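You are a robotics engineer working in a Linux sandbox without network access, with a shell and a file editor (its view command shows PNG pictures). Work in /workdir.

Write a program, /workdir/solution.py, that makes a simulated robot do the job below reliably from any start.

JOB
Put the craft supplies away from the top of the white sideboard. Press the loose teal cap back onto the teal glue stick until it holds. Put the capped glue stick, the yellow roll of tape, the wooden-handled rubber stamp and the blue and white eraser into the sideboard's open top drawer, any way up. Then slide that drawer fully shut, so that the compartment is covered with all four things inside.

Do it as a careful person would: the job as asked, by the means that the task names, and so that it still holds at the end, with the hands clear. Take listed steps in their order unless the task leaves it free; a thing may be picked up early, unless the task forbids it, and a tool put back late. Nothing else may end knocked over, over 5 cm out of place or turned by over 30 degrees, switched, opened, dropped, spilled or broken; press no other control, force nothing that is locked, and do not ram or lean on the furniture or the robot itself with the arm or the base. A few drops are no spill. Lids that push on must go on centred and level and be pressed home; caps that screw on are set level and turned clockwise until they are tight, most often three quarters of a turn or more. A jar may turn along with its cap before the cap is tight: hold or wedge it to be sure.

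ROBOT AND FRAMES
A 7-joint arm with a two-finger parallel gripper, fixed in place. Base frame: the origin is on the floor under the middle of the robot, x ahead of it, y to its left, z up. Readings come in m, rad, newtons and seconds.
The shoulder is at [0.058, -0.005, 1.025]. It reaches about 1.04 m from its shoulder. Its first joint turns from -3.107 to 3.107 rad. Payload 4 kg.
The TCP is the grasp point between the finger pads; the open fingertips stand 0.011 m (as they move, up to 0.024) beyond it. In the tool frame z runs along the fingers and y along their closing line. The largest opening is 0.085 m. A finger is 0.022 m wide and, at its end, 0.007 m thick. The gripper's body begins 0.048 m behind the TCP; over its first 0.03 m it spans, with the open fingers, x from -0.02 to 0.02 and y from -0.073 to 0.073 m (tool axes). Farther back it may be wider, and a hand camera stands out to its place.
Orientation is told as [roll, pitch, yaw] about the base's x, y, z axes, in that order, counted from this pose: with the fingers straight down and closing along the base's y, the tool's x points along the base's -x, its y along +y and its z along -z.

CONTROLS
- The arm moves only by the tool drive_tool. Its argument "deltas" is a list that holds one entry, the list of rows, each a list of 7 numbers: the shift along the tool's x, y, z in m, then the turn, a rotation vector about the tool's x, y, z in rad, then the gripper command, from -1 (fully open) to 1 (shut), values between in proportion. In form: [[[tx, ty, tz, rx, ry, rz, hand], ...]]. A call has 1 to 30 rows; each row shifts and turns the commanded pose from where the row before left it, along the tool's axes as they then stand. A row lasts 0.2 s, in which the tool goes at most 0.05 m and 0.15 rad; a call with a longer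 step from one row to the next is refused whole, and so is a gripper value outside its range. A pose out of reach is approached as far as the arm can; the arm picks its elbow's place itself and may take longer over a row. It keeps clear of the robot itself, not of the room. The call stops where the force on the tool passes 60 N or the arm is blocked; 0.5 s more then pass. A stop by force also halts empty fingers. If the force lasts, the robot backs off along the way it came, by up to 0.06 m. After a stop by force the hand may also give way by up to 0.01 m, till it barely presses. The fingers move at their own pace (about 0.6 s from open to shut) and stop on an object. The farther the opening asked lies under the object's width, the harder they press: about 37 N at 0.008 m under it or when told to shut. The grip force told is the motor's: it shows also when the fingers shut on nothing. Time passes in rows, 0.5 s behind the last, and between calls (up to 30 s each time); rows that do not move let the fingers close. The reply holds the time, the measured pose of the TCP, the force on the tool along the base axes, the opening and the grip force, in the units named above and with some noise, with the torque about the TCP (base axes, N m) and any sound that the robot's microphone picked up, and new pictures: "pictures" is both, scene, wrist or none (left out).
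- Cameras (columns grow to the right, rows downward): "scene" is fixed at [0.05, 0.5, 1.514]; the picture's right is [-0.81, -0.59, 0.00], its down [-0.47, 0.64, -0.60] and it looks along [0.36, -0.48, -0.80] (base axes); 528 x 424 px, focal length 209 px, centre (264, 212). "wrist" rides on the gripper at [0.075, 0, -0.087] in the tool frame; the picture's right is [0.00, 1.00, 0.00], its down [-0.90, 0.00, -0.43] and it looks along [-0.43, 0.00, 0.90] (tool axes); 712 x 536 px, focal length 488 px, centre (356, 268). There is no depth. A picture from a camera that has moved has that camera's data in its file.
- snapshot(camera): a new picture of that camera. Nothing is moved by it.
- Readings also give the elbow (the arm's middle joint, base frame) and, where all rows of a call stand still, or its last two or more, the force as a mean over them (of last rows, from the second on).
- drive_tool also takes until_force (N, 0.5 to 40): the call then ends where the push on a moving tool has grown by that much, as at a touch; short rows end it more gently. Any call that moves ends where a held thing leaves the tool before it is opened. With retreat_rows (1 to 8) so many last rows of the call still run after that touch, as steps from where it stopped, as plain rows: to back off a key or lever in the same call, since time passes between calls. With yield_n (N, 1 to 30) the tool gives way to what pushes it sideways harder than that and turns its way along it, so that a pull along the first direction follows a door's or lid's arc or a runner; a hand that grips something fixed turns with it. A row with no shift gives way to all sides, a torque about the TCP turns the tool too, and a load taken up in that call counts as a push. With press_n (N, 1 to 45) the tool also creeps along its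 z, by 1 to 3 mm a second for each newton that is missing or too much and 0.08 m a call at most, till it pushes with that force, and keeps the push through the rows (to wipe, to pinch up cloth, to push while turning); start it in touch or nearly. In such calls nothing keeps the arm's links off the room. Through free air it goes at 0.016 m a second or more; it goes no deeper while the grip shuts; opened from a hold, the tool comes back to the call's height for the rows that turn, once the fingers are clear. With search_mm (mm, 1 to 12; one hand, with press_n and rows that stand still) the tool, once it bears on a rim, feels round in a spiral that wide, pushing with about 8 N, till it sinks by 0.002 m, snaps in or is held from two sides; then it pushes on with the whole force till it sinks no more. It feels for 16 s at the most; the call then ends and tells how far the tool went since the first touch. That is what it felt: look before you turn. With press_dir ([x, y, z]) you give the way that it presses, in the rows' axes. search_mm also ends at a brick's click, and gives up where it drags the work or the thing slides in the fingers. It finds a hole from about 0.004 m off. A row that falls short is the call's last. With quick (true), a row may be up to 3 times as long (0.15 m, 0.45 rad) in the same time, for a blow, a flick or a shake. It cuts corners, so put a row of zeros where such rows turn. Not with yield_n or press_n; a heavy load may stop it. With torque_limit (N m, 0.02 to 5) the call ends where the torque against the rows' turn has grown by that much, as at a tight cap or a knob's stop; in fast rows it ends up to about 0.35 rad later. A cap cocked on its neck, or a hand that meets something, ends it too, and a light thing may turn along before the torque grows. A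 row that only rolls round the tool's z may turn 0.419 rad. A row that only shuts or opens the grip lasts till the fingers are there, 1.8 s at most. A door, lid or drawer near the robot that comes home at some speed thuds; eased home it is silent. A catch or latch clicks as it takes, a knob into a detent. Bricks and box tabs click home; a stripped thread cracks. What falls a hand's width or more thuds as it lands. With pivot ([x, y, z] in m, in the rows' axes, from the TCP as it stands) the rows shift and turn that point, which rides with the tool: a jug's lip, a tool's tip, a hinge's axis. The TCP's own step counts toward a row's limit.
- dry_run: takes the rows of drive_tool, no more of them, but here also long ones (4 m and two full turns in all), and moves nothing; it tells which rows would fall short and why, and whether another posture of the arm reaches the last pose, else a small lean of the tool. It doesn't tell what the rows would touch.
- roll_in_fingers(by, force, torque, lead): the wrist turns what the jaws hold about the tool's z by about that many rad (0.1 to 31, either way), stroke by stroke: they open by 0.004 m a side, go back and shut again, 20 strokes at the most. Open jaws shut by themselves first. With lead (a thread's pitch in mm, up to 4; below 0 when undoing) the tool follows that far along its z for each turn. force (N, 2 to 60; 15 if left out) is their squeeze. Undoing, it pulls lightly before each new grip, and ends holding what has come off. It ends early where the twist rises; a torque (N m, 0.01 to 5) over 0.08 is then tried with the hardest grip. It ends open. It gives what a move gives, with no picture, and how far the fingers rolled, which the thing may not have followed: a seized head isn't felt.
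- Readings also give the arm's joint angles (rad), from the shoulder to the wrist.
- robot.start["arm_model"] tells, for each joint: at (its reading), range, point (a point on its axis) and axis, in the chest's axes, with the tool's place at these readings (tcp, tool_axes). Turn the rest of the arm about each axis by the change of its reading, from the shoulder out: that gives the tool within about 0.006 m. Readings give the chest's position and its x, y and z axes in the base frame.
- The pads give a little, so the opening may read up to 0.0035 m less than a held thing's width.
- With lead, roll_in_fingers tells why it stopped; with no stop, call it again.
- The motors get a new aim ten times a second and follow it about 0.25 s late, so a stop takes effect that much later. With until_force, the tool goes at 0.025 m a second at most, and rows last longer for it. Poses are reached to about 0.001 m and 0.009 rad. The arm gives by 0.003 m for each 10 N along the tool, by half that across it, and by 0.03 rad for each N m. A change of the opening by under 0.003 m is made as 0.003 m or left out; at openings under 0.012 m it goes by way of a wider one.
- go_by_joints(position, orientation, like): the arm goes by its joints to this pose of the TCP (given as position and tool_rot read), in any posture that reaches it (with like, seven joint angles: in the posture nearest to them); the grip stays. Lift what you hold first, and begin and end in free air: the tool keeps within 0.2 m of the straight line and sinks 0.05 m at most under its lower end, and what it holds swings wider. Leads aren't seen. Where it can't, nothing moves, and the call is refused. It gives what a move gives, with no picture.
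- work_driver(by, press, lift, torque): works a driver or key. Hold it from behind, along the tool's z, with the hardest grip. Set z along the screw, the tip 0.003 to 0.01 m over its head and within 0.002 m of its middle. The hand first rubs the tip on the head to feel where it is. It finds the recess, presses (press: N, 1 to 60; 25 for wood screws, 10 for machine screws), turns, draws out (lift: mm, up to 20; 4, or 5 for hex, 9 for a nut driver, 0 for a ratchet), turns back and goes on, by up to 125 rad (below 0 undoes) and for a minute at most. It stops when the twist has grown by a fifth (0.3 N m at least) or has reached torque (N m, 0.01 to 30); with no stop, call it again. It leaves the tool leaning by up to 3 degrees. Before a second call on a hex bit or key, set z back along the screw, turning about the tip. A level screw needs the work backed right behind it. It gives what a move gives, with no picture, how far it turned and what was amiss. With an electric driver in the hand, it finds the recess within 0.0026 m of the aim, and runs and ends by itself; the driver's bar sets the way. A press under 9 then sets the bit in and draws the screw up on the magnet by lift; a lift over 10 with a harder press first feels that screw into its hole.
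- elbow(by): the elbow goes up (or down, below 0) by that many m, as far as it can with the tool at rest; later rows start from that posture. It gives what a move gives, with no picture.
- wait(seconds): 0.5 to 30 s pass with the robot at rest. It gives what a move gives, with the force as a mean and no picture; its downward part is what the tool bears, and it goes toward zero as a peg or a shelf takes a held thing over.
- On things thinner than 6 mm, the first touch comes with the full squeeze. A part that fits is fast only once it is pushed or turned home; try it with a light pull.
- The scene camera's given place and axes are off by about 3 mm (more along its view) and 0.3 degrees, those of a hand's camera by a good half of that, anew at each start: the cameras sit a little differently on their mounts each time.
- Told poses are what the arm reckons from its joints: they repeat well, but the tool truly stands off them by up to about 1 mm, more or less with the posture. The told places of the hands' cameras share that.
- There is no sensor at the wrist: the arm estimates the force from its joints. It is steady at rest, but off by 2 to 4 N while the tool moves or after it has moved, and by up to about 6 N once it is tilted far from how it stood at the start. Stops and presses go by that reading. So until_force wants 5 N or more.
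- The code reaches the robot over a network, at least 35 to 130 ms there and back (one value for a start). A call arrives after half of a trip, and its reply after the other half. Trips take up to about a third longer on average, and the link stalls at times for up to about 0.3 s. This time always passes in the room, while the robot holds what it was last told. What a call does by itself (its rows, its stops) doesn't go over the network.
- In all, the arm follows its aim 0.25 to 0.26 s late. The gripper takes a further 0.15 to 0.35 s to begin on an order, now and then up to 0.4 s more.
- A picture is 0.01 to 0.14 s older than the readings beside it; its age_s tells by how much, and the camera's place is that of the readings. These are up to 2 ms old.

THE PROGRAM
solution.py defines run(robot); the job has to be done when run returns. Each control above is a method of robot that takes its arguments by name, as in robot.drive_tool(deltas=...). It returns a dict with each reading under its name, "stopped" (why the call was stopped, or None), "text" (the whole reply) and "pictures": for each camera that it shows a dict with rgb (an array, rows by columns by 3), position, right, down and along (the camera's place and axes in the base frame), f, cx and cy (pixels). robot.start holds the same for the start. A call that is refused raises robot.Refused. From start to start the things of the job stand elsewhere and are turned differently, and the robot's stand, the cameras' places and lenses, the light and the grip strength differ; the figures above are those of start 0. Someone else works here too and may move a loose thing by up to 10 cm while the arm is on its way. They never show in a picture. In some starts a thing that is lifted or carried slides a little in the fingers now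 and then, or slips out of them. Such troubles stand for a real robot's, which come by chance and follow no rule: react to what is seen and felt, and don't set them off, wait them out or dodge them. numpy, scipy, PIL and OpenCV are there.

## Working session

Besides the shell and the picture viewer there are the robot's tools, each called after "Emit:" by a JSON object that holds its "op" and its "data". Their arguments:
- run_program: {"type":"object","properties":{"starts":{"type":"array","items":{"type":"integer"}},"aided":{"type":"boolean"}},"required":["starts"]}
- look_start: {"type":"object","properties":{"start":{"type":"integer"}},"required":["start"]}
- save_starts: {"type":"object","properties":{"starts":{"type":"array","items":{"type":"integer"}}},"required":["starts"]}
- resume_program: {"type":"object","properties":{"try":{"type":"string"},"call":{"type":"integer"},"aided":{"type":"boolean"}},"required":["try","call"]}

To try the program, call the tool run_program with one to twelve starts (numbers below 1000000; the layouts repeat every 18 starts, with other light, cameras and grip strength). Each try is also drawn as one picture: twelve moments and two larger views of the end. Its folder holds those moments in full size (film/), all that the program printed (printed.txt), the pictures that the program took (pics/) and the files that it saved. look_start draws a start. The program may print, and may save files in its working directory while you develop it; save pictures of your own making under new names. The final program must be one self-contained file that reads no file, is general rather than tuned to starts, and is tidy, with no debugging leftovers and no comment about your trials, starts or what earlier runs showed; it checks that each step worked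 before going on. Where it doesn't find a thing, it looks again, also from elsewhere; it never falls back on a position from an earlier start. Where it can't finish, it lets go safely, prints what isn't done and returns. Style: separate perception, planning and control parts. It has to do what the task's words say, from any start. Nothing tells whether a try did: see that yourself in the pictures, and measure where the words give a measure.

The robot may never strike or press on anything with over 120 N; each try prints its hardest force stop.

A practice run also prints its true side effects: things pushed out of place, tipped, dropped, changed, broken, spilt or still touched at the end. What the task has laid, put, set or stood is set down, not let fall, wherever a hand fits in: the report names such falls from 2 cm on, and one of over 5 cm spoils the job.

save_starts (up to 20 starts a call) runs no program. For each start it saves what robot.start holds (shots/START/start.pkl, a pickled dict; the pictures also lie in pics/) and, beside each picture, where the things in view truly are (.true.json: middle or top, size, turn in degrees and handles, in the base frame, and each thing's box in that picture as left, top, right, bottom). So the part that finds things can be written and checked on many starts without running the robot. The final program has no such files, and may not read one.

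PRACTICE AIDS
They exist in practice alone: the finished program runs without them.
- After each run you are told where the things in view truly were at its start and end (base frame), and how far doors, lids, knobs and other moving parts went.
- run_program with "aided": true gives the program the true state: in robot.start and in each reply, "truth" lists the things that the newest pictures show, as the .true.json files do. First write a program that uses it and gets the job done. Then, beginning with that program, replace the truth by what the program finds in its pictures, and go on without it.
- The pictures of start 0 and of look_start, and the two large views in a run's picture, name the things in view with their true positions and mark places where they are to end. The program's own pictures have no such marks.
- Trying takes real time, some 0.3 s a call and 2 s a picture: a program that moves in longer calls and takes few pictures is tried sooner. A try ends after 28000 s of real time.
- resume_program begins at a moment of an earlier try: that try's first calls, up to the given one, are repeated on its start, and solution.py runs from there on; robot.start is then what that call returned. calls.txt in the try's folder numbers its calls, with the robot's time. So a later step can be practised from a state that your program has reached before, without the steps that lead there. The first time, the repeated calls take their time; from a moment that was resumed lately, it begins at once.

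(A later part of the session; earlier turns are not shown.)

Emit:
{"op": "run_program", "data": {"starts": [140,141,142,143,144,145,146,147,148,149,150,151], "aided": false}}

```text
start 140: the program ran to its end; ended at 347 s after 138 calls; force stops 0; side effects: eraser was let fall 4 cm into its place; picture: runs/044_start140/film.png
truly, at the start (base frame, m): glue stick middle [0.695, 0.17, 0.842], turned -30.0 degrees; washi tape roll middle [0.694, 0.237, 0.807], turned 23.0 degrees; top sideboard drawer inside top [0.58, 0.27, 0.576], turned -90.0 degrees; rubber stamp middle [0.83, 0.116, 0.839], turned 83.0 degrees; eraser middle [0.774, -0.009, 0.806], turned 75.0 degrees; top sideboard drawer middle [0.518, 0.27, 0.628], slid to 0.28 (shut 0.0, open 0.348); sponge middle [0.728, -0.11, 0.816]
truly, at the end (base frame, m): top sideboard drawer middle [0.798, 0.27, 0.628], slid to -0.0 (shut 0.0, open 0.348); kitchen scale tare button middle [0.712, 0.357, 0.819], slid to -0.0 (shut 0.0, open 0.002); kitchen scale middle [0.798, 0.412, 0.809], turned -90.0 degrees; measuring jug middle [0.968, 0.201, 0.872], turned -60.0 degrees; sponge middle [0.728, -0.11, 0.816]
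truly, parts that move: top sideboard drawer slides from 0 (shut) to 348 (open) mm: 280 at the start, -0 to 280 on the way, -0 at the end; kitchen scale tare button slides from 0 (shut) to 2 (open) mm: -0 at the start, -0 to -0 on the way, -0 at the end; book press crank turns from 0 (shut) to 2520 (open) degrees: 0.1 at the start, 0.1 to 0.1 on the way, 0.1 at the end; water mister trigger turns from 0 (shut) to 20 (open) degrees: -0 at the start, -0 to -0 on the way, -0 at the end; book press platen slides from 0 (shut) to 56 (open) mm: 0 at the start, 0 to 0 on the way, 0 at the end; Advent journal cover turns from 0 (shut) to 175 (open) degrees: -0 at the start, -0 to -0 on the way, -0 at the end; middle sideboard drawer slides from 0 (shut) to 348 (open) mm: 0 at the start, 0 to 0 on the way, 0 at the end; left sideboard door turns from 0 (shut) to 108 (open) degrees: 0 at the start, 0 to 0 on the way, 0 at the end
Trying again: the stick's neck could not be measured.
Trying again: the eraser slipped out of the fingers.
Trying again: the eraser has been moved.
Trying again: the eraser slipped out of the fingers.
All done.

start 141: the program ran to its end; ended at 217 s after 85 calls; force stops 0; side effects: none; picture: runs/044_start141/film.png
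truly, at the start (base frame, m): glue stick middle [0.271, -0.683, 0.842], turned -91.0 degrees; washi tape roll middle [0.334, -0.608, 0.807], turned 69.0 degrees; top sideboard drawer inside top [0.32, -0.53, 0.576], turned 180.0 degrees; rubber stamp middle [0.151, -0.741, 0.839], turned -55.0 degrees; top sideboard drawer middle [0.32, -0.468, 0.628], slid to 0.28 (shut 0.0, open 0.348)
truly, at the end (base frame, m): top sideboard drawer middle [0.32, -0.748, 0.628], slid to -0.0 (shut 0.0, open 0.348); kitchen scale tare button middle [0.413, -0.662, 0.819], slid to -0.0 (shut 0.0, open 0.002); kitchen scale middle [0.468, -0.748, 0.809], turned 180.0 degrees; sponge middle [-0.06, -0.678, 0.816]
truly, parts that move: top sideboard drawer slides from 0 (shut) to 348 (open) mm: 280 at the start, -0 to 280 on the way, -0 at the end; kitchen scale tare button slides from 0 (shut) to 2 (open) mm: -0 at the start, -0 to -0 on the way, -0 at the end; book press crank turns from 0 (shut) to 2520 (open) degrees: 0.1 at the start, 0.1 to 0.1 on the way, 0.1 at the end; book press platen slides from 0 (shut) to 56 (open) mm: 0 at the start, 0 to 0 on the way, 0 at the end; Advent journal cover turns from 0 (shut) to 175 (open) degrees: -0 at the start, -0 to -0 on the way, -0 at the end; left sideboard door turns from 0 (shut) to 108 (open) degrees: 0 at the start, 0 to 0 on the way, 0 at the end
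All done.

start 142: the program ran to its end; ended at 224 s after 86 calls; force stops 0; side effects: none; picture: runs/044_start142/film.png
truly, at the start (base frame, m): glue stick middle [0.807, 0.119, 0.842], turned 118.0 degrees; washi tape roll middle [0.784, 0.202, 0.807], turned -48.0 degrees; top sideboard drawer inside top [0.58, 0.07, 0.576], turned -90.0 degrees; rubber stamp middle [0.672, 0.019, 0.839], turned 180.0 degrees; eraser middle [0.808, -0.076, 0.806], turned -132.0 degrees; top sideboard drawer middle [0.518, 0.07, 0.628], slid to 0.28 (shut 0.0, open 0.348); glue stick cap middle [0.786, 0.05, 0.812], turned 0.0 degrees
truly, at the end (base frame, m): top sideboard drawer middle [0.798, 0.07, 0.628], slid to -0.0 (shut 0.0, open 0.348); kitchen scale tare button middle [0.768, 0.285, 0.819], slid to -0.0 (shut 0.0, open 0.002); kitchen scale middle [0.854, 0.34, 0.809], turned -90.0 degrees
truly, parts that move: top sideboard drawer slides from 0 (shut) to 348 (open) mm: 280 at the start, -0 to 280 on the way, -0 at the end; kitchen scale tare button slides from 0 (shut) to 2 (open) mm: -0 at the start, -0 to -0 on the way, -0 at the end; Advent journal cover turns from 0 (shut) to 175 (open) degrees: -0 at the start, -0 to -0 on the way, -0 at the end; water mister trigger turns from 0 (shut) to 20 (open) degrees: -0 at the start, -0 to -0 on the way, -0 at the end; middle sideboard drawer slides from 0 (shut) to 348 (open) mm: 0 at the start, 0 to 0 on the way, 0 at the end
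All done.

start 143: the program ran to its end; ended at 261 s after 101 calls; force stops 0; side effects: none; picture: runs/044_start143/film.png
truly, at the start (base frame, m): glue stick middle [0.203, -0.696, 0.842], turned -122.0 degrees; washi tape roll middle [0.279, -0.775, 0.807], turned -92.0 degrees; top sideboard drawer inside top [0.27, -0.58, 0.576], turned 180.0 degrees; rubber stamp middle [0.099, -0.679, 0.839], turned 92.0 degrees; top sideboard drawer middle [0.27, -0.518, 0.628], slid to 0.28 (shut 0.0, open 0.348)
truly, at the end (base frame, m): top sideboard drawer middle [0.27, -0.798, 0.628], slid to -0.0 (shut 0.0, open 0.348); kitchen scale tare button middle [0.377, -0.712, 0.819], slid to -0.0 (shut 0.0, open 0.002); kitchen scale middle [0.432, -0.798, 0.809], turned 180.0 degrees; measuring jug middle [0.221, -0.968, 0.872], turned -150.0 degrees
truly, parts that move: top sideboard drawer slides from 0 (shut) to 348 (open) mm: 280 at the start, -0 to 280 on the way, -0 at the end; kitchen scale tare button slides from 0 (shut) to 2 (open) mm: -0 at the start, -0 to -0 on the way, -0 at the end; book press crank turns from 0 (shut) to 2520 (open) degrees: 0.1 at the start, 0.1 to 0.1 on the way, 0.1 at the end; book press platen slides from 0 (shut) to 56 (open) mm: 0 at the start, 0 to 0 on the way, 0 at the end; Advent journal cover turns from 0 (shut) to 175 (open) degrees: -0 at the start, -0 to -0 on the way, -0 at the end; left sideboard door turns from 0 (shut) to 108 (open) degrees: 0 at the start, 0 to 0 on the way, 0 at the end
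All done.

start 144: the program ran to its end; ended at 242 s after 87 calls; force stops 0; side effects: none; picture: runs/044_start144/film.png
truly, at the start (base frame, m): glue stick middle [0.823, 0.212, 0.842], turned 88.0 degrees; washi tape roll middle [0.767, 0.284, 0.807], turned -105.0 degrees; top sideboard drawer inside top [0.58, 0.27, 0.576], turned -90.0 degrees; rubber stamp middle [0.798, 0.094, 0.839], turned 67.0 degrees; eraser middle [0.921, -0.029, 0.806], turned 137.0 degrees; top sideboard drawer middle [0.518, 0.27, 0.628], slid to 0.28 (shut 0.0, open 0.348); sponge middle [0.728, -0.11, 0.816]; glue stick cap middle [0.73, 0.207, 0.812], turned 0.0 degrees
truly, at the end (base frame, m): top sideboard drawer middle [0.798, 0.27, 0.628], slid to -0.0 (shut 0.0, open 0.348); kitchen scale tare button middle [0.712, 0.442, 0.819], slid to -0.0 (shut 0.0, open 0.002); kitchen scale middle [0.798, 0.497, 0.809], turned -90.0 degrees; measuring jug middle [0.968, 0.287, 0.872], turned -60.0 degrees; sponge middle [0.728, -0.11, 0.816]; art brush middle [0.972, 0.101, 0.924], turned 94.0 degrees; art brush middle [0.983, 0.108, 0.926], turned 98.0 degrees
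truly, parts that move: top sideboard drawer slides from 0 (shut) to 348 (open) mm: 280 at the start, -0 to 280 on the way, -0 at the end; kitchen scale tare button slides from 0 (shut) to 2 (open) mm: -0 at the start, -0 to -0 on the way, -0 at the end; water mister trigger turns from 0 (shut) to 20 (open) degrees: -0 at the start, -0 to -0 on the way, -0 at the end; Advent journal cover turns from 0 (shut) to 175 (open) degrees: -0 at the start, -0 to -0 on the way, -0 at the end; middle sideboard drawer slides from 0 (shut) to 348 (open) mm: 0 at the start, 0 to 0 on the way, 0 at the end; left sideboard door turns from 0 (shut) to 108 (open) degrees: 0 at the start, 0 to 0 on the way, 0 at the end
All done.

start 145: the program ran to its end; ended at 259 s after 200 calls; force stops 0; side effects: none; picture: runs/044_start145/film.png
truly, at the start (base frame, m): glue stick middle [0.349, 0.629, 0.842], turned -129.0 degrees; washi tape roll middle [0.436, 0.687, 0.807], turned -28.0 degrees; top sideboard drawer inside top [0.219, 0.601, 0.576], turned -45.0 degrees; rubber stamp middle [0.475, 0.604, 0.839], turned -125.0 degrees; eraser middle [0.599, 0.667, 0.806], turned -18.0 degrees; top sideboard drawer middle [0.176, 0.557, 0.628], slid to 0.28 (shut 0.0, open 0.348)
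truly, at the end (base frame, m): glue stick middle [0.209, 0.517, 0.617], turned -144.0 degrees; washi tape roll middle [0.138, 0.655, 0.583], turned 69.0 degrees; top sideboard drawer inside top [0.219, 0.601, 0.576], turned -45.0 degrees; rubber stamp middle [0.175, 0.585, 0.614], turned -109.0 degrees; eraser middle [0.082, 0.637, 0.581], turned 90.0 degrees; top sideboard drawer middle [0.176, 0.557, 0.628], slid to 0.28 (shut 0.0, open 0.348); glue stick cap middle [0.209, 0.517, 0.654], turned 118.0 degrees; thread spool middle [0.186, 0.424, 0.597], turned -43.0 degrees; thread spool middle [0.153, 0.459, 0.597], turned -41.0 degrees; thread spool middle [0.12, 0.493, 0.597], turned -57.0 degrees; sponge middle [0.593, 0.437, 0.816]; highlighter middle [0.024, 0.58, 0.584], turned -48.0 degrees; kitchen scale middle [0.253, 0.876, 0.809], turned -45.0 degrees
truly, parts that move: top sideboard drawer slides from 0 (shut) to 348 (open) mm: 280 at the start, 280 to 280 on the way, 280 at the end; kitchen scale tare button slides from 0 (shut) to 2 (open) mm: -0 at the start, -0 to -0 on the way, -0 at the end; book press crank turns from 0 (shut) to 2520 (open) degrees: 0.1 at the start, 0.1 to 0.1 on the way, 0.1 at the end; Advent journal cover turns from 0 (shut) to 175 (open) degrees: -0 at the start, -0 to -0 on the way, -0 at the end; middle sideboard drawer slides from 0 (shut) to 348 (open) mm: 0 at the start, 0 to 0 on the way, 0 at the end; left sideboard door turns from 0 (shut) to 108 (open) degrees: 0 at the start, 0 to 0 on the way, 0 at the end
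Trying again: the drawer's front is out of reach.
Trying again: the drawer's front is out of reach.
Trying again: the drawer's front is out of reach.
Trying again: the drawer's front is out of reach.
Trying again: the drawer's front is out of reach.
Trying again: the drawer's front is out of reach.
Trying again: the drawer's front is out of reach.
Giving up: the drawer's front is out of reach.
Not done: the drawer is not shut.

start 146: the program ran to its end; ended at 220 s after 86 calls; force stops 0; side effects: none; picture: runs/044_start146/film.png
truly, at the start (base frame, m): glue stick middle [0.686, 0.237, 0.842], turned -101.0 degrees; washi tape roll middle [0.897, 0.041, 0.807], turned -6.0 degrees; top sideboard drawer inside top [0.58, 0.27, 0.576], turned -90.0 degrees; rubber stamp middle [0.81, -0.151, 0.839], turned 100.0 degrees; eraser middle [0.722, 0.092, 0.806], turned 46.0 degrees; top sideboard drawer middle [0.518, 0.27, 0.628], slid to 0.28 (shut 0.0, open 0.348); glue stick cap middle [0.73, 0.157, 0.812], turned 0.0 degrees
truly, at the end (base frame, m): top sideboard drawer middle [0.798, 0.27, 0.628], slid to 0.0 (shut 0.0, open 0.348); kitchen scale tare button middle [0.712, 0.392, 0.819], slid to -0.0 (shut 0.0, open 0.002); kitchen scale middle [0.798, 0.447, 0.809], turned -90.0 degrees; measuring jug middle [0.968, 0.237, 0.872], turned -60.0 degrees; sponge middle [0.728, -0.11, 0.816]
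truly, parts that move: top sideboard drawer slides from 0 (shut) to 348 (open) mm: 280 at the start, -0 to 280 on the way, 0 at the end; Advent journal cover turns from 0 (shut) to 175 (open) degrees: -0 at the start, -0 to -0 on the way, -0 at the end; kitchen scale tare button slides from 0 (shut) to 2 (open) mm: -0 at the start, -0 to -0 on the way, -0 at the end; book press crank turns from 0 (shut) to 2520 (open) degrees: 0.1 at the start, 0.1 to 0.1 on the way, 0.1 at the end; book press platen slides from 0 (shut) to 56 (open) mm: 0 at the start, 0 to 0 on the way, 0 at the end; middle sideboard drawer slides from 0 (shut) to 348 (open) mm: 0 at the start, 0 to 0 on the way, 0 at the end; left sideboard door turns from 0 (shut) to 108 (open) degrees: 0 at the start, 0 to 0 on the way, 0 at the end
All done.

start 147: the program ran to its end; ended at 229 s after 87 calls; force stops 0; side effects: none; picture: runs/044_start147/film.png
truly, at the start (base frame, m): glue stick middle [0.63, 0.351, 0.842], turned -23.0 degrees; washi tape roll middle [0.77, 0.376, 0.807], turned -81.0 degrees; top sideboard drawer inside top [0.53, 0.42, 0.576], turned -90.0 degrees; rubber stamp middle [0.694, 0.161, 0.839], turned -135.0 degrees; eraser middle [0.893, 0.21, 0.806], turned 80.0 degrees; top sideboard drawer middle [0.468, 0.42, 0.628], slid to 0.28 (shut 0.0, open 0.348)
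truly, at the end (base frame, m): top sideboard drawer middle [0.748, 0.42, 0.628], slid to -0.0 (shut 0.0, open 0.348); kitchen scale middle [0.777, 0.69, 0.809], turned -90.0 degrees; sponge middle [0.678, 0.04, 0.816]; measuring jug middle [0.946, 0.48, 0.872], turned -60.0 degrees; art brush middle [0.951, 0.293, 0.924], turned 94.0 degrees
truly, parts that move: top sideboard drawer slides from 0 (shut) to 348 (open) mm: 280 at the start, -0 to 280 on the way, -0 at the end; kitchen scale tare button slides from 0 (shut) to 2 (open) mm: -0 at the start, -0 to -0 on the way, -0 at the end; Advent journal cover turns from 0 (shut) to 175 (open) degrees: -0 at the start, -0 to -0 on the way, -0 at the end; water mister trigger turns from 0 (shut) to 20 (open) degrees: -0 at the start, -0 to -0 on the way, -0 at the end; middle sideboard drawer slides from 0 (shut) to 348 (open) mm: 0 at the start, 0 to 0 on the way, 0 at the end; left sideboard door turns from 0 (shut) to 108 (open) degrees: 0 at the start, 0 to 0 on the way, 0 at the end
All done.

start 148: the program ran to its end; ended at 218 s after 85 calls; force stops 0; side effects: none; picture: runs/044_start148/film.png
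truly, at the start (base frame, m): glue stick middle [0.769, -0.139, 0.842], turned -13.0 degrees; washi tape roll middle [0.676, -0.243, 0.807], turned 78.0 degrees; top sideboard drawer inside top [0.601, -0.148, 0.576], turned -135.0 degrees; rubber stamp middle [0.583, -0.355, 0.839], turned -110.0 degrees; eraser middle [0.611, -0.536, 0.806], turned 173.0 degrees; top sideboard drawer middle [0.557, -0.105, 0.628], slid to 0.28 (shut 0.0, open 0.348); sponge middle [0.437, -0.522, 0.816]
truly, at the end (base frame, m): top sideboard drawer middle [0.756, -0.303, 0.628], slid to -0.0 (shut 0.0, open 0.348); kitchen scale middle [0.976, -0.141, 0.809], turned -135.0 degrees; sponge middle [0.437, -0.522, 0.816]; measuring jug middle [0.948, -0.41, 0.872], turned -105.0 degrees
truly, parts that move: top sideboard drawer slides from 0 (shut) to 348 (open) mm: 280 at the start, -0 to 280 on the way, -0 at the end; kitchen scale tare button slides from 0 (shut) to 2 (open) mm: -0 at the start, -0 to -0 on the way, -0 at the end; Advent journal cover turns from 0 (shut) to 175 (open) degrees: -0 at the start, -0 to -0 on the way, -0 at the end
All done.

start 149: the program ran to its end; ended at 255 s after 90 calls; force stops 0; side effects: none; picture: runs/044_start149/film.png
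truly, at the start (base frame, m): glue stick middle [0.382, 0.624, 0.842], turned 138.0 degrees; washi tape roll middle [0.434, 0.604, 0.807], turned -31.0 degrees; top sideboard drawer inside top [0.219, 0.53, 0.576], turned -45.0 degrees; rubber stamp middle [0.477, 0.472, 0.839], turned -92.0 degrees; eraser middle [0.436, 0.682, 0.806], turned -56.0 degrees; top sideboard drawer middle [0.176, 0.487, 0.628], slid to 0.28 (shut 0.0, open 0.348)
truly, at the end (base frame, m): top sideboard drawer middle [0.374, 0.685, 0.628], slid to -0.0 (shut 0.0, open 0.348); kitchen scale tare button middle [0.211, 0.725, 0.819], slid to -0.0 (shut 0.0, open 0.002); kitchen scale middle [0.233, 0.825, 0.809], turned -45.0 degrees; measuring jug middle [0.501, 0.797, 0.872], turned -15.0 degrees; sponge middle [0.593, 0.366, 0.816]
truly, parts that move: top sideboard drawer slides from 0 (shut) to 348 (open) mm: 280 at the start, -0 to 280 on the way, -0 at the end; kitchen scale tare button slides from 0 (shut) to 2 (open) mm: -0 at the start, -0 to -0 on the way, -0 at the end; Advent journal cover turns from 0 (shut) to 175 (open) degrees: -0 at the start, -0 to -0 on the way, -0 at the end; middle sideboard drawer slides from 0 (shut) to 348 (open) mm: 0 at the start, 0 to 0 on the way, 0 at the end; right sideboard door turns from 0 (shut) to 108 (open) degrees: 0 at the start, 0 to 0 on the way, 0 at the end
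All done.

start 150: the program ran to its end; ended at 258 s after 92 calls; force stops 0; side effects: none; picture: runs/044_start150/film.png
truly, at the start (base frame, m): glue stick middle [0.401, 0.614, 0.842], turned 151.0 degrees; top sideboard drawer inside top [0.219, 0.53, 0.576], turned -45.0 degrees; rubber stamp middle [0.581, 0.494, 0.839], turned -38.0 degrees; eraser middle [0.689, 0.291, 0.806], turned 13.0 degrees; top sideboard drawer middle [0.176, 0.487, 0.628], slid to 0.28 (shut 0.0, open 0.348)
truly, at the end (base frame, m): top sideboard drawer middle [0.374, 0.685, 0.628], slid to -0.0 (shut 0.0, open 0.348); kitchen scale tare button middle [0.254, 0.682, 0.819], slid to -0.0 (shut 0.0, open 0.002); kitchen scale middle [0.276, 0.782, 0.809], turned -45.0 degrees; measuring jug middle [0.544, 0.754, 0.872], turned -15.0 degrees; sponge middle [0.593, 0.366, 0.816]
truly, parts that move: top sideboard drawer slides from 0 (shut) to 348 (open) mm: 280 at the start, -0 to 280 on the way, -0 at the end; kitchen scale tare button slides from 0 (shut) to 2 (open) mm: -0 at the start, -0 to -0 on the way, -0 at the end; Advent journal cover turns from 0 (shut) to 175 (open) degrees: -0 at the start, -0 to -0 on the way, -0 at the end; book press platen slides from 0 (shut) to 56 (open) mm: 0 at the start, 0 to 0 on the way, 0 at the end; middle sideboard drawer slides from 0 (shut) to 348 (open) mm: 0 at the start, 0 to 0 on the way, 0 at the end; right sideboard door turns from 0 (shut) to 108 (open) degrees: 0 at the start, 0 to 0 on the way, 0 at the end
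All done.

start 151: the program ran to its end; ended at 224 s after 85 calls; force stops 0; side effects: none; picture: runs/044_start151/film.png
truly, at the start (base frame, m): glue stick middle [0.443, 0.526, 0.842], turned 44.0 degrees; washi tape roll middle [0.53, 0.638, 0.807], turned 44.0 degrees; top sideboard drawer inside top [0.431, 0.388, 0.576], turned -45.0 degrees; rubber stamp middle [0.841, 0.319, 0.839], turned 99.0 degrees; eraser middle [0.563, 0.373, 0.806], turned 60.0 degrees; top sideboard drawer middle [0.388, 0.345, 0.628], slid to 0.28 (shut 0.0, open 0.348)
truly, at the end (base frame, m): top sideboard drawer middle [0.586, 0.543, 0.628], slid to -0.0 (shut 0.0, open 0.348); kitchen scale tare button middle [0.415, 0.676, 0.819], slid to -0.0 (shut 0.0, open 0.002); kitchen scale middle [0.436, 0.776, 0.809], turned -45.0 degrees
truly, parts that move: top sideboard drawer slides from 0 (shut) to 348 (open) mm: 280 at the start, -0 to 280 on the way, -0 at the end; kitchen scale tare button slides from 0 (shut) to 2 (open) mm: -0 at the start, -0 to -0 on the way, -0 at the end; Advent journal cover turns from 0 (shut) to 175 (open) degrees: -0 at the start, -0 to -0 on the way, -0 at the end; middle sideboard drawer slides from 0 (shut) to 348 (open) mm: 0 at the start, 0 to 0 on the way, 0 at the end
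All done.
```

View /workdir/runs/044_start145/film.png

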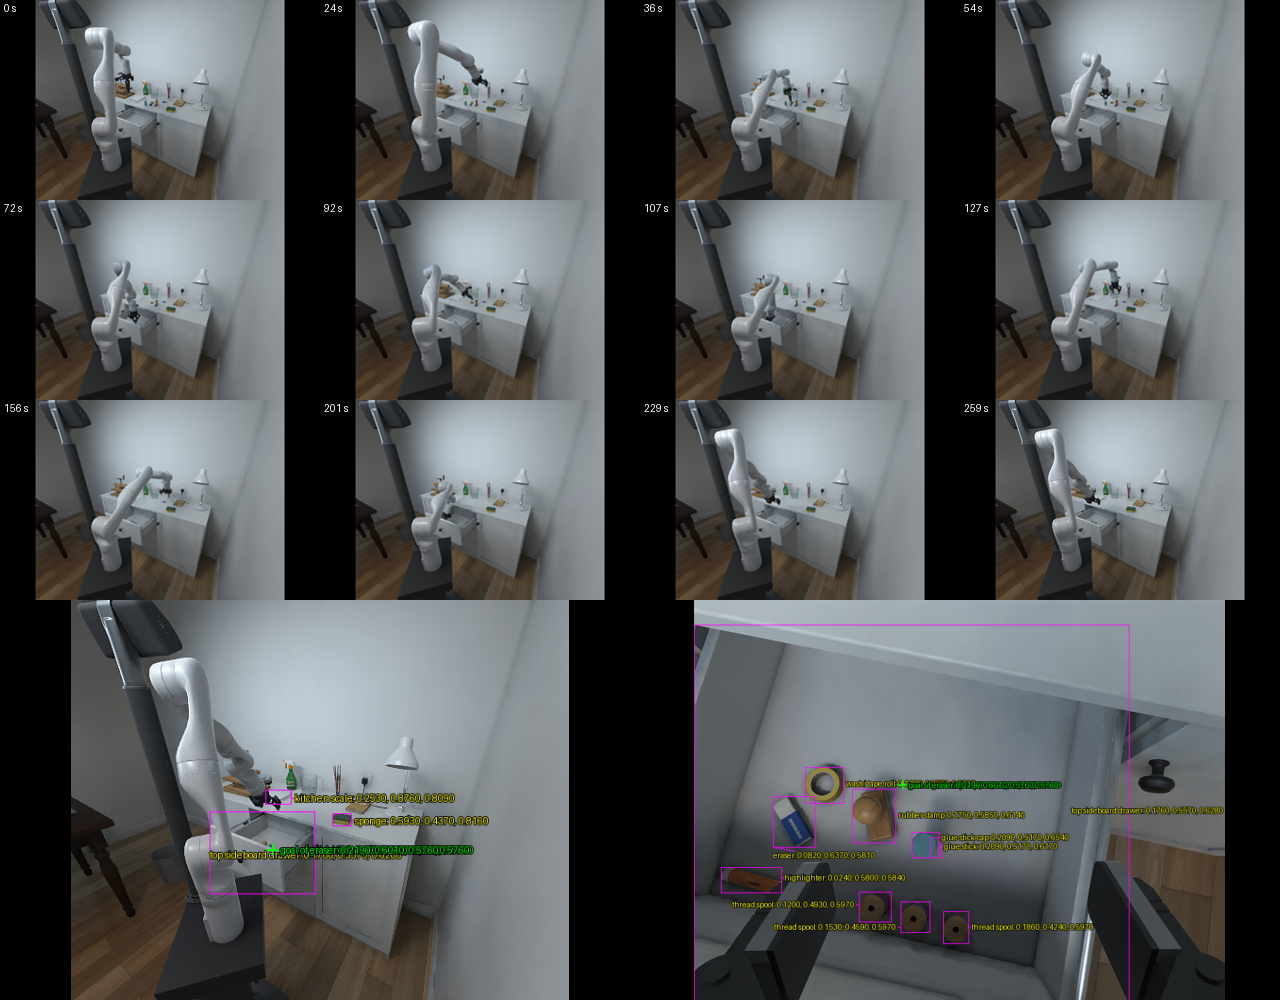

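```bash
cd /workdir && ls runs/044_start145 runs/044_start145/pics | head -80; sed -n 76,110p runs/044_start145/calls.txt | cut -c1-400; cat src/z_dev.py; cat build.py
```

```text
runs/044_start145:
calls.txt
film
film.png
pics
printed.txt
solution.py

runs/044_start145/pics:
000_scene.json
000_scene.png
000_wrist.json
000_wrist.png
002_wrist.json
002_wrist.png
004_wrist.json
004_wrist.png
005_wrist.json
005_wrist.png
007_wrist.json
007_wrist.png
010_wrist.json
010_wrist.png
015_wrist.json
015_wrist.png
020_wrist.json
020_wrist.png
022_wrist.json
022_wrist.png
045_wrist.json
045_wrist.png
051_wrist.json
051_wrist.png
067_wrist.json
067_wrist.png
072_wrist.json
072_wrist.png
084_wrist.json
084_wrist.png
089_wrist.json
089_wrist.png
104_wrist.json
104_wrist.png
106_wrist.json
106_wrist.png
76 205.9 s drive_tool
77 207.7 s drive_tool
78 210.4 s drive_tool
79 216.4 s drive_tool
80 219.1 s drive_tool
81 219.8 s dry_run
82 219.9 s dry_run
83 220.0 s dry_run
84 220.2 s dry_run
85 220.3 s dry_run
86 220.4 s dry_run
87 220.6 s dry_run
88 220.7 s dry_run
89 220.8 s dry_run
90 221.0 s dry_run
91 221.2 s dry_run
92 221.3 s dry_run
93 222.9 s drive_tool
94 223.7 s drive_tool
95 224.5 s drive_tool
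96 224.7 s dry_run
97 224.8 s dry_run
98 224.9 s dry_run
99 225.1 s dry_run
100 225.2 s dry_run
101 225.3 s dry_run
102 225.5 s dry_run
103 225.6 s dry_run
104 225.7 s dry_run
105 225.9 s dry_run
106 226.0 s dry_run
107 226.1 s dry_run
108 227.7 s drive_tool
109 228.6 s drive_tool
110 229.4 s drive_tool


# ---- development logging ----
import pickle as _pickle, sys as _sys, time as _time, traceback as _tb
np.set_printoptions(suppress=True,linewidth=200,precision=4)
_NAMES=('glue stick cap','glue stick','washi tape roll','rubber stamp','eraser'); _LOG=[]; _F=open('trace.txt','w'); _STATE={'n':0}
def _say(*a): print(*a,file=_F,flush=True)
def _short(x):
    if isinstance(x,Thing): return f"<{x.kind.name} {np.round(x.middle,4).tolist()} up{x.pose.R[2,2]:.2f} L{x.likeness:.2f}>"
    if isinstance(x,Kind): return x.name
    if isinstance(x,Pose): return f"<{np.round(x.p,4).tolist()} {np.round(attitude_angles(x.R),2).tolist()}>"
    if isinstance(x,Sideboard): return f"<board {np.round(x.numbers,3).tolist()}>"
    if isinstance(x,Grasp): return f"<grasp {_short(x.pose)} {x.width} {x.opening:.3f} cr{x.crowding:.1f}>"
    if isinstance(x,(tuple,list)): return '['+' '.join(_short(y) for y in x[:2])+(' ..' if len(x)>2 else '')+']'
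    if isinstance(x,np.ndarray): return str(np.round(x,4).tolist()) if x.size<7 else 'arr'
    if isinstance(x,(float,np.floating)): return f"{x:.4g}"
    if isinstance(x,(str,int,bool,np.bool_)) or x is None: return str(x)
    return '_'
def _traced(f,name,args=True):
    def g(*a,**k):
        if args: _say(f">{name}",' '.join(_short(x) for x in a))
        try: r=f(*a,**k)
        except Exception as e: _say(f"!{name} {type(e).__name__} {e}"); raise
        if r is not None or not args: _say(f"={name}",_short(r))
        return r
    return g
for _n in ('find','fit_sideboard','fit_rims','plan_grasps','plan_set_downs','fit_held_cap','neck_rim','plan_stick_views','settle_depth','neighbour_in_way','stick_by_rims'):
    if _n in globals(): globals()[_n]=_traced(globals()[_n],_n,False)
for _n,_f in list(vars(Job).items()):
    if callable(_f) and not _n.startswith('_') and _n not in ('in_drawer','undone','viewpoint','route','check_hold','look_from','persist','travel','move','in_hand','find_near','back_out','unwind'): setattr(Job,_n,_traced(_f,_n))
_match=match
def match(view,kind,pose):
    r=_match(view,kind,pose)
    if _sys._getframe(1).f_code.co_name=='take': _say('=match',_short(r))
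    return r
_drive=Arm.thread
def _thread(self,legs,point):
    r=_drive(self,legs,point); _say('note thread',r,np.round((self.pose.outer(point)-legs[-1][0][-1].outer(point))*1e3,1)); return r
Arm.thread=_thread
Arm.can_do=_traced(Arm.can_do,'can_do',False)
class _Robot:
    def __init__(s,r): s._r=r; s.start=r.start; s.Refused=r.Refused; _LOG.append(('start',r.start))
    def __getattr__(s,n):
        def f(**k):
            r=getattr(s._r,n)(**k); _STATE['n']+=1
            if n=='dry_run':
                if r.get('would fall short'): _say('  dry',r['text'][:200].replace('\n',' '))
            elif 'position' in r:
                _say(f"  #{_STATE['n']} {n if n!='drive_tool' else len(k['deltas'][0])} t{r['time']} p{r['position']} w{r['grip_width']} F{r.get('mean force',r['wrist_force'])} q{np.round(r['joint angles'],1).tolist()}",*[f"{a}={b}" for a,b in k.items() if a not in('deltas','pictures')],('STOP:'+r['stopped'].split(':',1)[-1][:70]) if r['stopped'] else '',('HEARD:'+str(r['heard'])) if r.get('heard') else '',f"g{r['grasp_force']}",f"PIC{len(_LOG)}" if r.get('pictures') else '')
                extra=[l for l in r['text'].split('\n') if not l.startswith(('time','position','tool_rot','wrist_force','mean force','torque','grip_w','grasp_f','joint','elbow','chest','heard','picture','scene','wrist'))]
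                if extra and not (r['stopped'] and extra==[r['stopped']]): _say('  TEXT',' | '.join(extra)[:260])
            for t in r.get('truth',[]):
                if t['name'] in _NAMES and r.get('pictures'):
                    old=_STATE.get(t['name']); _STATE[t['name']]=t
                    if old and np.linalg.norm(np.subtract(old['centre'],t['centre']))>.003 and np.linalg.norm(np.subtract(t['centre'],r['position']))>.05: _say('  TRUTH',t['name'],old['centre'],'->',t['centre'],'tilt',t['tilt'])
            if r.get('pictures'): _LOG.append((_STATE['n'],r))
            return r
        return f
_run=run
def run(robot):
    try: _run(_Robot(robot))
    except Exception: _say(_tb.format_exc()); print(_tb.format_exc()[-400:])
    finally: _pickle.dump(_LOG,open('log.pkl','wb'))
import sys,glob
src=''.join(open(f).read() for f in sorted(glob.glob('/workdir/src/[a-y]_*.py')))
open('/workdir/lib.py','w').write(src)
if len(sys.argv)>1:
    if sys.argv[1]=='dev': src+=open('/workdir/src/z_dev.py').read()
    for f in sys.argv[2:]: src+=open(f).read()
    open('/workdir/solution.py','w').write(src)
```

```bash
cd /workdir && cp solution.py final_v3.py && python build.py dev && ls *.py | tr '\n' ' '; ls src; cat last.py
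```

```text
build.py collect.py dev.py dump.py dump2.py e1.py e2.py e3.py e4.py e5.py ed.py explib.py final_v1.py final_v2.py final_v3.py last.py lib.py lib_old.py logsheet.py meas.py pics.py sheet.py solution.py st.py t1.py t10.py t107.py t11.py t12.py t13.py t14.py t15.py t16.py t17.py t18.py t19.py t2.py t20.py t21.py t22.py t23.py t24.py t25.py t26.py t27.py t28.py t29.py t3.py t4.py t5.py t55.py t56.py t57.py t6.py t7.py t8.py t9.py t_coarse.py tcl.py tcrowd.py troom.py truthlib.py x_aside.py x_cap.py x_drop.py x_flip.py x_hook.py x_mode.py x_mover.py x_open.py x_peck.py x_slip.py x_stuck.py a_head.py
b_models.py
c_view.py
d_board.py
e_find.py
f_rims.py
g_plan.py
h_arm.py
i_job.py
z_dev.py
import sys,glob,cv2,numpy as np
ims=[]
for d in sorted(glob.glob(f'runs/{sys.argv[1]}_start*')):
    im=cv2.imread(sorted(glob.glob(d+'/pics/*_wrist.png'))[int(sys.argv[2]) if len(sys.argv)>2 else -2]).astype(np.float32)
    im=np.clip(im*235/np.percentile(im,97),0,255).astype(np.uint8)[20:440,96:616]
    im=cv2.resize(im,None,fx=.75,fy=.75,interpolation=cv2.INTER_AREA); cv2.putText(im,d.split('start')[1],(4,18),0,.6,(0,0,255),2); ims.append(im)
ims+=[ims[0]*0]*(-len(ims)%4)
cv2.imwrite('v/a.png',np.vstack([np.hstack(ims[i:i+4]) for i in range(0,len(ims),4)]))
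```

Emit:
{"op": "run_program", "data": {"starts": [145,140], "aided": true}}

```text
start 145: the program ran to its end; ended at 253 s after 198 calls; force stops 0; side effects: none; picture: runs/045_start145/film.png
truly, at the start (base frame, m): glue stick middle [0.349, 0.629, 0.842], turned -129.0 degrees; washi tape roll middle [0.436, 0.687, 0.807], turned -28.0 degrees; top sideboard drawer inside top [0.219, 0.601, 0.576], turned -45.0 degrees; rubber stamp middle [0.475, 0.604, 0.839], turned -125.0 degrees; eraser middle [0.599, 0.667, 0.806], turned -18.0 degrees; top sideboard drawer middle [0.176, 0.557, 0.628], slid to 0.28 (shut 0.0, open 0.348)
truly, at the end (base frame, m): glue stick middle [0.207, 0.514, 0.617], turned -51.0 degrees; washi tape roll middle [0.136, 0.657, 0.583], turned 57.0 degrees; top sideboard drawer inside top [0.219, 0.601, 0.576], turned -45.0 degrees; rubber stamp middle [0.174, 0.586, 0.614], turned -106.0 degrees; eraser middle [0.083, 0.637, 0.581], turned 90.0 degrees; top sideboard drawer middle [0.176, 0.557, 0.628], slid to 0.28 (shut 0.0, open 0.348); glue stick cap middle [0.207, 0.514, 0.654], turned 119.0 degrees; thread spool middle [0.186, 0.424, 0.597], turned -43.0 degrees; thread spool middle [0.153, 0.459, 0.597], turned -41.0 degrees; thread spool middle [0.12, 0.493, 0.597], turned -57.0 degrees; sponge middle [0.593, 0.437, 0.816]; highlighter middle [0.024, 0.58, 0.584], turned -48.0 degrees; kitchen scale middle [0.253, 0.876, 0.809], turned -45.0 degrees
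truly, parts that move: top sideboard drawer slides from 0 (shut) to 348 (open) mm: 280 at the start, 280 to 280 on the way, 280 at the end; kitchen scale tare button slides from 0 (shut) to 2 (open) mm: -0 at the start, -0 to -0 on the way, -0 at the end; book press crank turns from 0 (shut) to 2520 (open) degrees: 0.1 at the start, 0.1 to 0.1 on the way, 0.1 at the end; Advent journal cover turns from 0 (shut) to 175 (open) degrees: -0 at the start, -0 to -0 on the way, -0 at the end; middle sideboard drawer slides from 0 (shut) to 348 (open) mm: 0 at the start, 0 to 0 on the way, 0 at the end; left sideboard door turns from 0 (shut) to 108 (open) degrees: 0 at the start, 0 to 0 on the way, 0 at the end
Trying again: the drawer's front is out of reach.
Trying again: the drawer's front is out of reach.
Trying again: the drawer's front is out of reach.
Trying again: the drawer's front is out of reach.
Trying again: the drawer's front is out of reach.
Trying again: the drawer's front is out of reach.
Trying again: the drawer's front is out of reach.
Giving up: the drawer's front is out of reach.
Not done: the drawer is not shut.

start 140: the program ran to its end; ended at 538 s after 217 calls; force stops 0; side effects: none; picture: runs/045_start140/film.png
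truly, at the start (base frame, m): glue stick middle [0.695, 0.17, 0.842], turned -30.0 degrees; washi tape roll middle [0.694, 0.237, 0.807], turned 23.0 degrees; top sideboard drawer inside top [0.58, 0.27, 0.576], turned -90.0 degrees; rubber stamp middle [0.83, 0.116, 0.839], turned 83.0 degrees; eraser middle [0.774, -0.009, 0.806], turned 75.0 degrees; top sideboard drawer middle [0.518, 0.27, 0.628], slid to 0.28 (shut 0.0, open 0.348); sponge middle [0.728, -0.11, 0.816]
truly, at the end (base frame, m): top sideboard drawer middle [0.798, 0.27, 0.628], slid to -0.0 (shut 0.0, open 0.348); kitchen scale tare button middle [0.712, 0.357, 0.819], slid to -0.0 (shut 0.0, open 0.002); kitchen scale middle [0.798, 0.412, 0.809], turned -90.0 degrees; measuring jug middle [0.968, 0.201, 0.872], turned -60.0 degrees
truly, parts that move: top sideboard drawer slides from 0 (shut) to 348 (open) mm: 280 at the start, -0 to 280 on the way, -0 at the end; kitchen scale tare button slides from 0 (shut) to 2 (open) mm: -0 at the start, -0 to -0 on the way, -0 at the end; book press crank turns from 0 (shut) to 2520 (open) degrees: 0.1 at the start, 0.1 to 0.1 on the way, 0.1 at the end; water mister trigger turns from 0 (shut) to 20 (open) degrees: -0 at the start, -0 to -0 on the way, -0 at the end; book press platen slides from 0 (shut) to 56 (open) mm: 0 at the start, 0 to 0 on the way, 0 at the end; Advent journal cover turns from 0 (shut) to 175 (open) degrees: -0 at the start, -0 to -0 on the way, -0 at the end; middle sideboard drawer slides from 0 (shut) to 348 (open) mm: 0 at the start, 0 to 0 on the way, 0 at the end; left sideboard door turns from 0 (shut) to 108 (open) degrees: 0 at the start, 0 to 0 on the way, 0 at the end
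Trying again: the stick's neck could not be measured.
Trying again: the stick's neck could not be measured.
Trying again: the stick's neck could not be measured.
Trying again: the tape slipped out of the fingers.
Trying again: the eraser slipped out of the fingers.
Trying again: the eraser slipped out of the fingers.
Trying again: the eraser slipped out of the fingers.
All done.
```

```bash
cd /workdir && f=runs/045_start145/trace.txt; grep -n "fit_sideboard" $f; n=$(grep -n ">check_drawer" $f | head -1 | cut -d: -f1); sed -n "$n,+62p" $f | cut -c1-330
```

```text
5:=fit_sideboard [<board [0.789, -0.633, -0.262, 0.274]> 0.3512]
6:=fit_sideboard [<board [0.79, -0.633, -0.261, 0.274]> 0.3507]
7:=fit_sideboard [<board [0.789, -0.633, -0.262, 0.274]> 0.3516]
13:=fit_sideboard [<board [0.783, -0.635, -0.268, 0.278]> 0.3984]
>check_drawer _
>inspect_drawer _
  #77 20 t209.1 p[0.1267, 0.5882, 0.9255] w0.0851 F[-0.31, -0.06, 0.31] q[1.7, 0.5, 0.2, 1.7, 0.1, 0.5, -0.5]   g0.1 PIC15
  TRUTH eraser [0.599, 0.667, 0.806] -> [0.083, 0.637, 0.581] tilt 0
  #78 8 t212.2 p[0.2219, 0.4746, 0.917] w0.0851 F[-2.58, -0.05, 2.15] q[1.6, 0.4, 0.3, 2.1, 0.7, 0.1, -1.0]   g0.1 PIC16
=find <glue stick [0.2065, 0.5107, 0.6212] up1.00 L0.74>
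=find <tape [0.1357, 0.6528, 0.5835] up1.00 L0.78>
=find <stamp [0.1733, 0.5828, 0.615] up1.00 L0.91>
=find <eraser [0.082, 0.6325, 0.582] up1.00 L0.67>
>shut_drawer _
  dry would fall short: row 2, 3, 4, 5, 6, 7 (row 2: the arm would meet the robot's body; short by 0.033 m and 0.087 rad; another posture of the arm reaches the last pose)
=can_do False
  dry would fall short: row 2, 3, 4, 5, 6, 7 (row 2: the arm would meet the robot's body; short by 0.034 m and 0.087 rad; another posture of the arm reaches the last pose)
=can_do False
  dry would fall short: row 2, 3, 4, 5, 6 (row 2: the arm would meet the robot's body; short by 0.043 m and 0.105 rad; another posture of the arm reaches the last pose)
=can_do False
  dry would fall short: row 2, 3, 4 (row 2: the arm would meet the robot's body; short by 0.038 m and 0.087 rad; another posture of the arm reaches the last pose)
=can_do False
  dry would fall short: row 2, 3, 4, 5, 6 (row 2: the arm would meet the robot's body; short by 0.043 m and 0.087 rad; another posture of the arm reaches the last pose)
=can_do False
  dry would fall short: row 2, 3, 4, 5, 6, 7, 8, 9 (row 2: the arm would meet the robot's body; short by 0.024 m and 0.087 rad; another posture of the arm reaches the last pose)
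=can_do False
  dry would fall short: row 2, 3, 4 (row 2: the arm would meet the robot's body; short by 0.047 m and 0.105 rad; another posture of the arm reaches the last pose)
=can_do False
  dry would fall short: row 2, 3, 4, 5, 6 (row 2: the arm would meet the robot's body; short by 0.042 m and 0.105 rad; another posture of the arm reaches the last pose)
=can_do False
  dry would fall short: row 2, 3, 4, 5, 6 (row 2: the arm would meet the robot's body; short by 0.048 m and 0.07 rad; another posture of the arm reaches the last pose)
=can_do False
  dry would fall short: row 2, 3, 4, 5, 6 (row 2: the arm would meet the robot's body; short by 0.04 m and 0.07 rad; another posture of the arm reaches the last pose)
=can_do False
  dry would fall short: row 2, 3, 4, 5, 6 (row 2: the arm would meet the robot's body; short by 0.043 m and 0.07 rad; another posture of the arm reaches the last pose)
=can_do False
  dry would fall short: row 2, 3, 4, 5, 6 (row 2: the arm would meet the robot's body; short by 0.042 m and 0.087 rad; another posture of the arm reaches the last pose)
=can_do False
!shut_drawer Trouble the drawer's front is out of reach
>let_go _
  #91 5 t216.1 p[0.222, 0.4747, 0.917] w0.0851 F[-2.9, 0.16, 2.27] q[1.6, 0.4, 0.3, 2.1, 0.7, 0.1, -1.0]   g0.1 
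  #92 6 t216.9 p[0.2219, 0.4747, 0.917] w0.0851 F[-2.9, 0.2, 2.2] q[1.6, 0.4, 0.3, 2.1, 0.7, 0.1, -1.0]   g0.1 
  TEXT out of reach, approached as far as the arm can: row 1 (row 1: the arm would meet the robot's body; short by 0.007 m and 0.0 rad)
  #93 4 t217.7 p[0.2219, 0.4747, 0.917] w0.0851 F[-2.9, 0.2, 2.3] q[1.6, 0.4, 0.3, 2.1, 0.7, 0.1, -1.0]   g0.1 
  TEXT out of reach, approached as far as the arm can: row 1 (row 1: the arm would meet the robot's body; short by 0.03 m and 0.0 rad)
!let_go Stopped the arm fell short of a pose
>shut_drawer _
  dry would fall short: row 2, 3, 4, 5, 6, 7 (row 2: the arm would meet the robot's body; short by 0.033 m and 0.087 rad; another posture of the arm reaches the last pose)
=can_do False
  dry would fall short: row 2, 3, 4, 5, 6, 7 (row 2: the arm would meet the robot's body; short by 0.034 m and 0.087 rad; another posture of the arm reaches the last pose)
=can_do False
  dry would fall short: row 2, 3, 4, 5, 6 (row 2: the arm would meet the robot's body; short by 0.043 m and 0.105 rad; another posture of the arm reaches the last pose)
=can_do False
  dry would fall short: row 2, 3 (row 2: the arm would meet the robot's body; short by 0.037 m and 0.087 rad; another posture of the arm reaches the last pose)
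=can_do False
  dry would fall short: row 2, 3, 4, 5, 6 (row 2: the arm would meet the robot's body; short by 0.043 m and 0.087 rad; another posture of the arm reaches the last pose)
=can_do False
  dry would fall short: row 2, 3, 4, 5, 6, 7, 8, 9 (row 2: the arm would meet the robot's body; short by 0.024 m and 0.087 rad; another posture of the arm reaches the last pose)
=can_do False
  dry would fall short: row 2, 3, 4 (row 2: the arm would meet the robot's body; short by 0.047 m and 0.105 rad; another posture of the arm reaches the last pose)
=can_do False
  dry would fall short: row 2, 3, 4, 5, 6 (row 2: the arm would meet the robot's body; short by 0.042 m and 0.105 rad; another posture of the arm reaches the last pose)
=can_do False
  dry would fall short: row 2, 3, 4, 5, 6 (row 2: the arm would meet the robot's body; short by 0.047 m and 0.07 rad; another posture of the arm reaches the last pose)
=can_do False
  dry would fall short: row 2, 3, 4, 5, 6 (row 2: the arm would meet the robot's body; short by 0.038 m and 0.07 rad; another posture of the arm reaches the last pose)
=can_do False
```

```bash
cd /workdir && f=runs/045_start140/trace.txt; grep -v "^  #" $f | sed -n 1,110p | cut -c1-220
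```

```text
>run _
>find_sideboard _
=fit_sideboard [<board [0.005, -0.64, -0.265, 0.277]> 0.5857]
=fit_sideboard [<board [0.004, -0.64, -0.266, 0.277]> 0.5861]
=fit_sideboard [<board [-0.002, -0.634, -0.268, 0.273]> 0.568]
=find_sideboard [_]
>survey _ 0 [_]
=fit_sideboard [<board [0.004, -0.64, -0.267, 0.278]> 0.6035]
=find <cap [0.7329, 0.1219, 0.812] up1.00 L0.80>
=find <open glue stick [0.6964, 0.1693, 0.8418] up1.00 L0.68>
=find <open glue stick [0.6964, 0.1691, 0.8418] up1.00 L0.67>
=find <cap [0.7329, 0.1219, 0.812] up1.00 L0.79>
=find <tape [0.6966, 0.2363, 0.8075] up1.00 L0.65>
=find <stamp [0.8318, 0.1159, 0.839] up1.00 L0.85>
=find <eraser [0.7764, -0.0091, 0.806] up1.00 L0.71>
>cap_stick _
>stand_up _ cap
>locate _ cap
=locate <cap [0.7329, 0.1219, 0.812] up1.00 L0.80>
=stand_up <cap [0.7329, 0.1219, 0.812] up1.00 L0.80>
>stand_up _ open glue stick
>locate _ open glue stick
=locate <open glue stick [0.6964, 0.1693, 0.8418] up1.00 L0.68>
=stand_up <open glue stick [0.6964, 0.1693, 0.8418] up1.00 L0.68>
>pick _ cap _
>locate _ cap
=locate <cap [0.7329, 0.1219, 0.812] up1.00 L0.80>
=plan_grasps [<grasp <[0.7319, 0.1162, 0.8289] [1.4, 0.35, 0.0]> 0.026 0.052 cr0.0> <grasp <[0.7303, 0.1149, 0.829] [1.22, 0.45, 0.0]> 0.026 0.052 cr0.1> ..]
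=neighbour_in_way None
>take _ cap _
>locate _ cap
=locate <cap [0.7329, 0.1219, 0.812] up1.00 L0.80>
>choose_grasp _ <cap [0.7329, 0.1219, 0.812] up1.00 L0.80> _
=plan_grasps [<grasp <[0.7319, 0.1162, 0.8289] [1.4, 0.35, 0.0]> 0.026 0.052 cr0.0> <grasp <[0.7303, 0.1149, 0.829] [1.22, 0.45, 0.0]> 0.026 0.052 cr0.1> ..]
=can_do True
=choose_grasp <grasp <[0.7319, 0.1162, 0.8289] [1.4, 0.35, 0.0]> 0.026 0.052 cr0.0>
>refresh _ _ cap
=find <cap [0.7314, 0.1242, 0.812] up1.00 L0.87>
=find None
=fit_rims [<[0.696, 0.1716, 0.8] [0.0, -0.0, 3.14]> 0.4872]
=stick_by_rims <open glue stick [0.696, 0.1716, 0.8418] up1.00 L0.49>
=find <tape [0.6959, 0.2369, 0.8075] up1.00 L0.80>
=find <stamp [0.826, 0.1186, 0.839] up1.00 L0.88>
=find <eraser [0.7699, 0.0021, 0.811] up0.00 L0.51>
=refresh <cap [0.7314, 0.1242, 0.812] up1.00 L0.87>
>choose_grasp _ <cap [0.7314, 0.1242, 0.812] up1.00 L0.87> _
=plan_grasps [<grasp <[0.7304, 0.1185, 0.8289] [1.4, 0.35, 0.0]> 0.026 0.052 cr0.0> <grasp <[0.7301, 0.1169, 0.829] [1.4, 0.45, 0.0]> 0.026 0.052 cr0.0> ..]
=can_do True
=choose_grasp <grasp <[0.7304, 0.1185, 0.8289] [1.4, 0.35, 0.0]> 0.026 0.052 cr0.0>
=match [0.8086 0.9992]
>measure_fit _ <[-0.0052, 0.0001, 0.0297] [1.41, 0.05, -0.34]> 0.0028
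>locate _ open glue stick
=locate <open glue stick [0.6964, 0.1693, 0.8418] up1.00 L0.68>
=plan_stick_views [[<[0.69, 0.1132, 0.8416] [1.07, 0.35, 0.01]> <[0.6527, 0.1336, 0.8418] [1.07, 0.35, 0.01]>] [<[0.7123, 0.1152, 0.8416] [1.47, 0.35, 0.0]> <[0.6701, 0.1195, 0.8418] [1.47, 0.35, 0.0]>] ..]
=fit_rims [<[0.6963, 0.1693, 0.8] [0.0, -0.0, 3.14]> 0.4617]
=fit_rims [<[0.6922, 0.1713, 0.8] [0.0, -0.0, 3.14]> 0.3928]
=neck_rim None
>refresh _ _ open glue stick
=find None
=fit_rims [<[0.696, 0.1716, 0.8] [0.0, -0.0, 3.14]> 0.469]
=stick_by_rims <open glue stick [0.696, 0.1716, 0.8418] up1.00 L0.47>
=find <tape [0.6955, 0.2372, 0.8075] up1.00 L0.79>
=find None
=stick_by_rims None
=find None
=stick_by_rims None
=refresh <open glue stick [0.696, 0.1716, 0.8418] up1.00 L0.47>
>locate _ open glue stick
=locate <open glue stick [0.696, 0.1716, 0.8418] up1.00 L0.47>
=plan_stick_views [[<[0.6524, 0.1358, 0.8418] [1.07, 0.35, 0.01]> <[0.6898, 0.1155, 0.8416] [1.07, 0.35, 0.01]>] [<[0.6612, 0.131, 0.8417] [1.07, 0.35, 0.01]> <[0.6986, 0.1107, 0.8415] [1.07, 0.35, 0.01]>] ..]
=fit_rims [<[0.6921, 0.1716, 0.8] [0.0, -0.0, 3.14]> 0.3762]
=fit_rims [<[0.6964, 0.1695, 0.8] [0.0, -0.0, 3.14]> 0.4609]
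=neck_rim None
>refresh _ _ open glue stick
=find None
=fit_rims [<[0.6964, 0.1709, 0.8] [0.0, -0.0, 3.14]> 0.4774]
=stick_by_rims <open glue stick [0.6964, 0.1709, 0.8418] up1.00 L0.48>
=find <tape [0.6956, 0.2365, 0.8075] up1.00 L0.79>
=find <stamp [0.829, 0.1176, 0.839] up1.00 L0.88>
=find None
=stick_by_rims None
=refresh <open glue stick [0.6964, 0.1709, 0.8418] up1.00 L0.48>
>locate _ open glue stick
=locate <open glue stick [0.6964, 0.1709, 0.8418] up1.00 L0.48>
=plan_stick_views [[<[0.6902, 0.1148, 0.8416] [1.07, 0.35, 0.01]> <[0.6529, 0.1351, 0.8418] [1.07, 0.35, 0.01]>] [<[0.699, 0.11, 0.8415] [1.07, 0.35, 0.01]> <[0.6616, 0.1303, 0.8417] [1.07, 0.35, 0.01]>] ..]
=fit_rims [<[0.6964, 0.1693, 0.8] [0.0, -0.0, 3.14]> 0.461]
=fit_rims [<[0.6921, 0.1712, 0.8] [0.0, -0.0, 3.14]> 0.3878]
=neck_rim None
>refresh _ _ open glue stick
=find None
=fit_rims [<[0.696, 0.171, 0.8] [0.0, -0.0, 3.14]> 0.4742]
=stick_by_rims <open glue stick [0.696, 0.171, 0.8418] up1.00 L0.47>
=find <tape [0.6957, 0.2373, 0.8075] up1.00 L0.80>
=find None
=stick_by_rims None
=find None
=stick_by_rims None
=refresh <open glue stick [0.696, 0.171, 0.8418] up1.00 L0.47>
!measure_fit Trouble the stick's neck could not be measured
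!cap_stick Trouble the stick's neck could not be measured
>cap_stick _
>set_down _ [[[0.6808, -0.0907, 0.8] 10.35] [[0.6807, -0.0607, 0.8] 10.26] ..]
=plan_set_downs [<[0.7351, 0.0881, 0.8298] [0.26, 0.35, 0.0]> <[0.7356, 0.0868, 0.8298] [0.52, 0.35, 0.0]> ..]
=can_do True
>lower _ 0.8298
>let_go _
>stand_up _ cap
>locate _ cap
=locate <cap [0.7398, 0.0889, 0.812] up1.00 L0.00>
=stand_up <cap [0.7398, 0.0889, 0.812] up1.00 L0.00>
```

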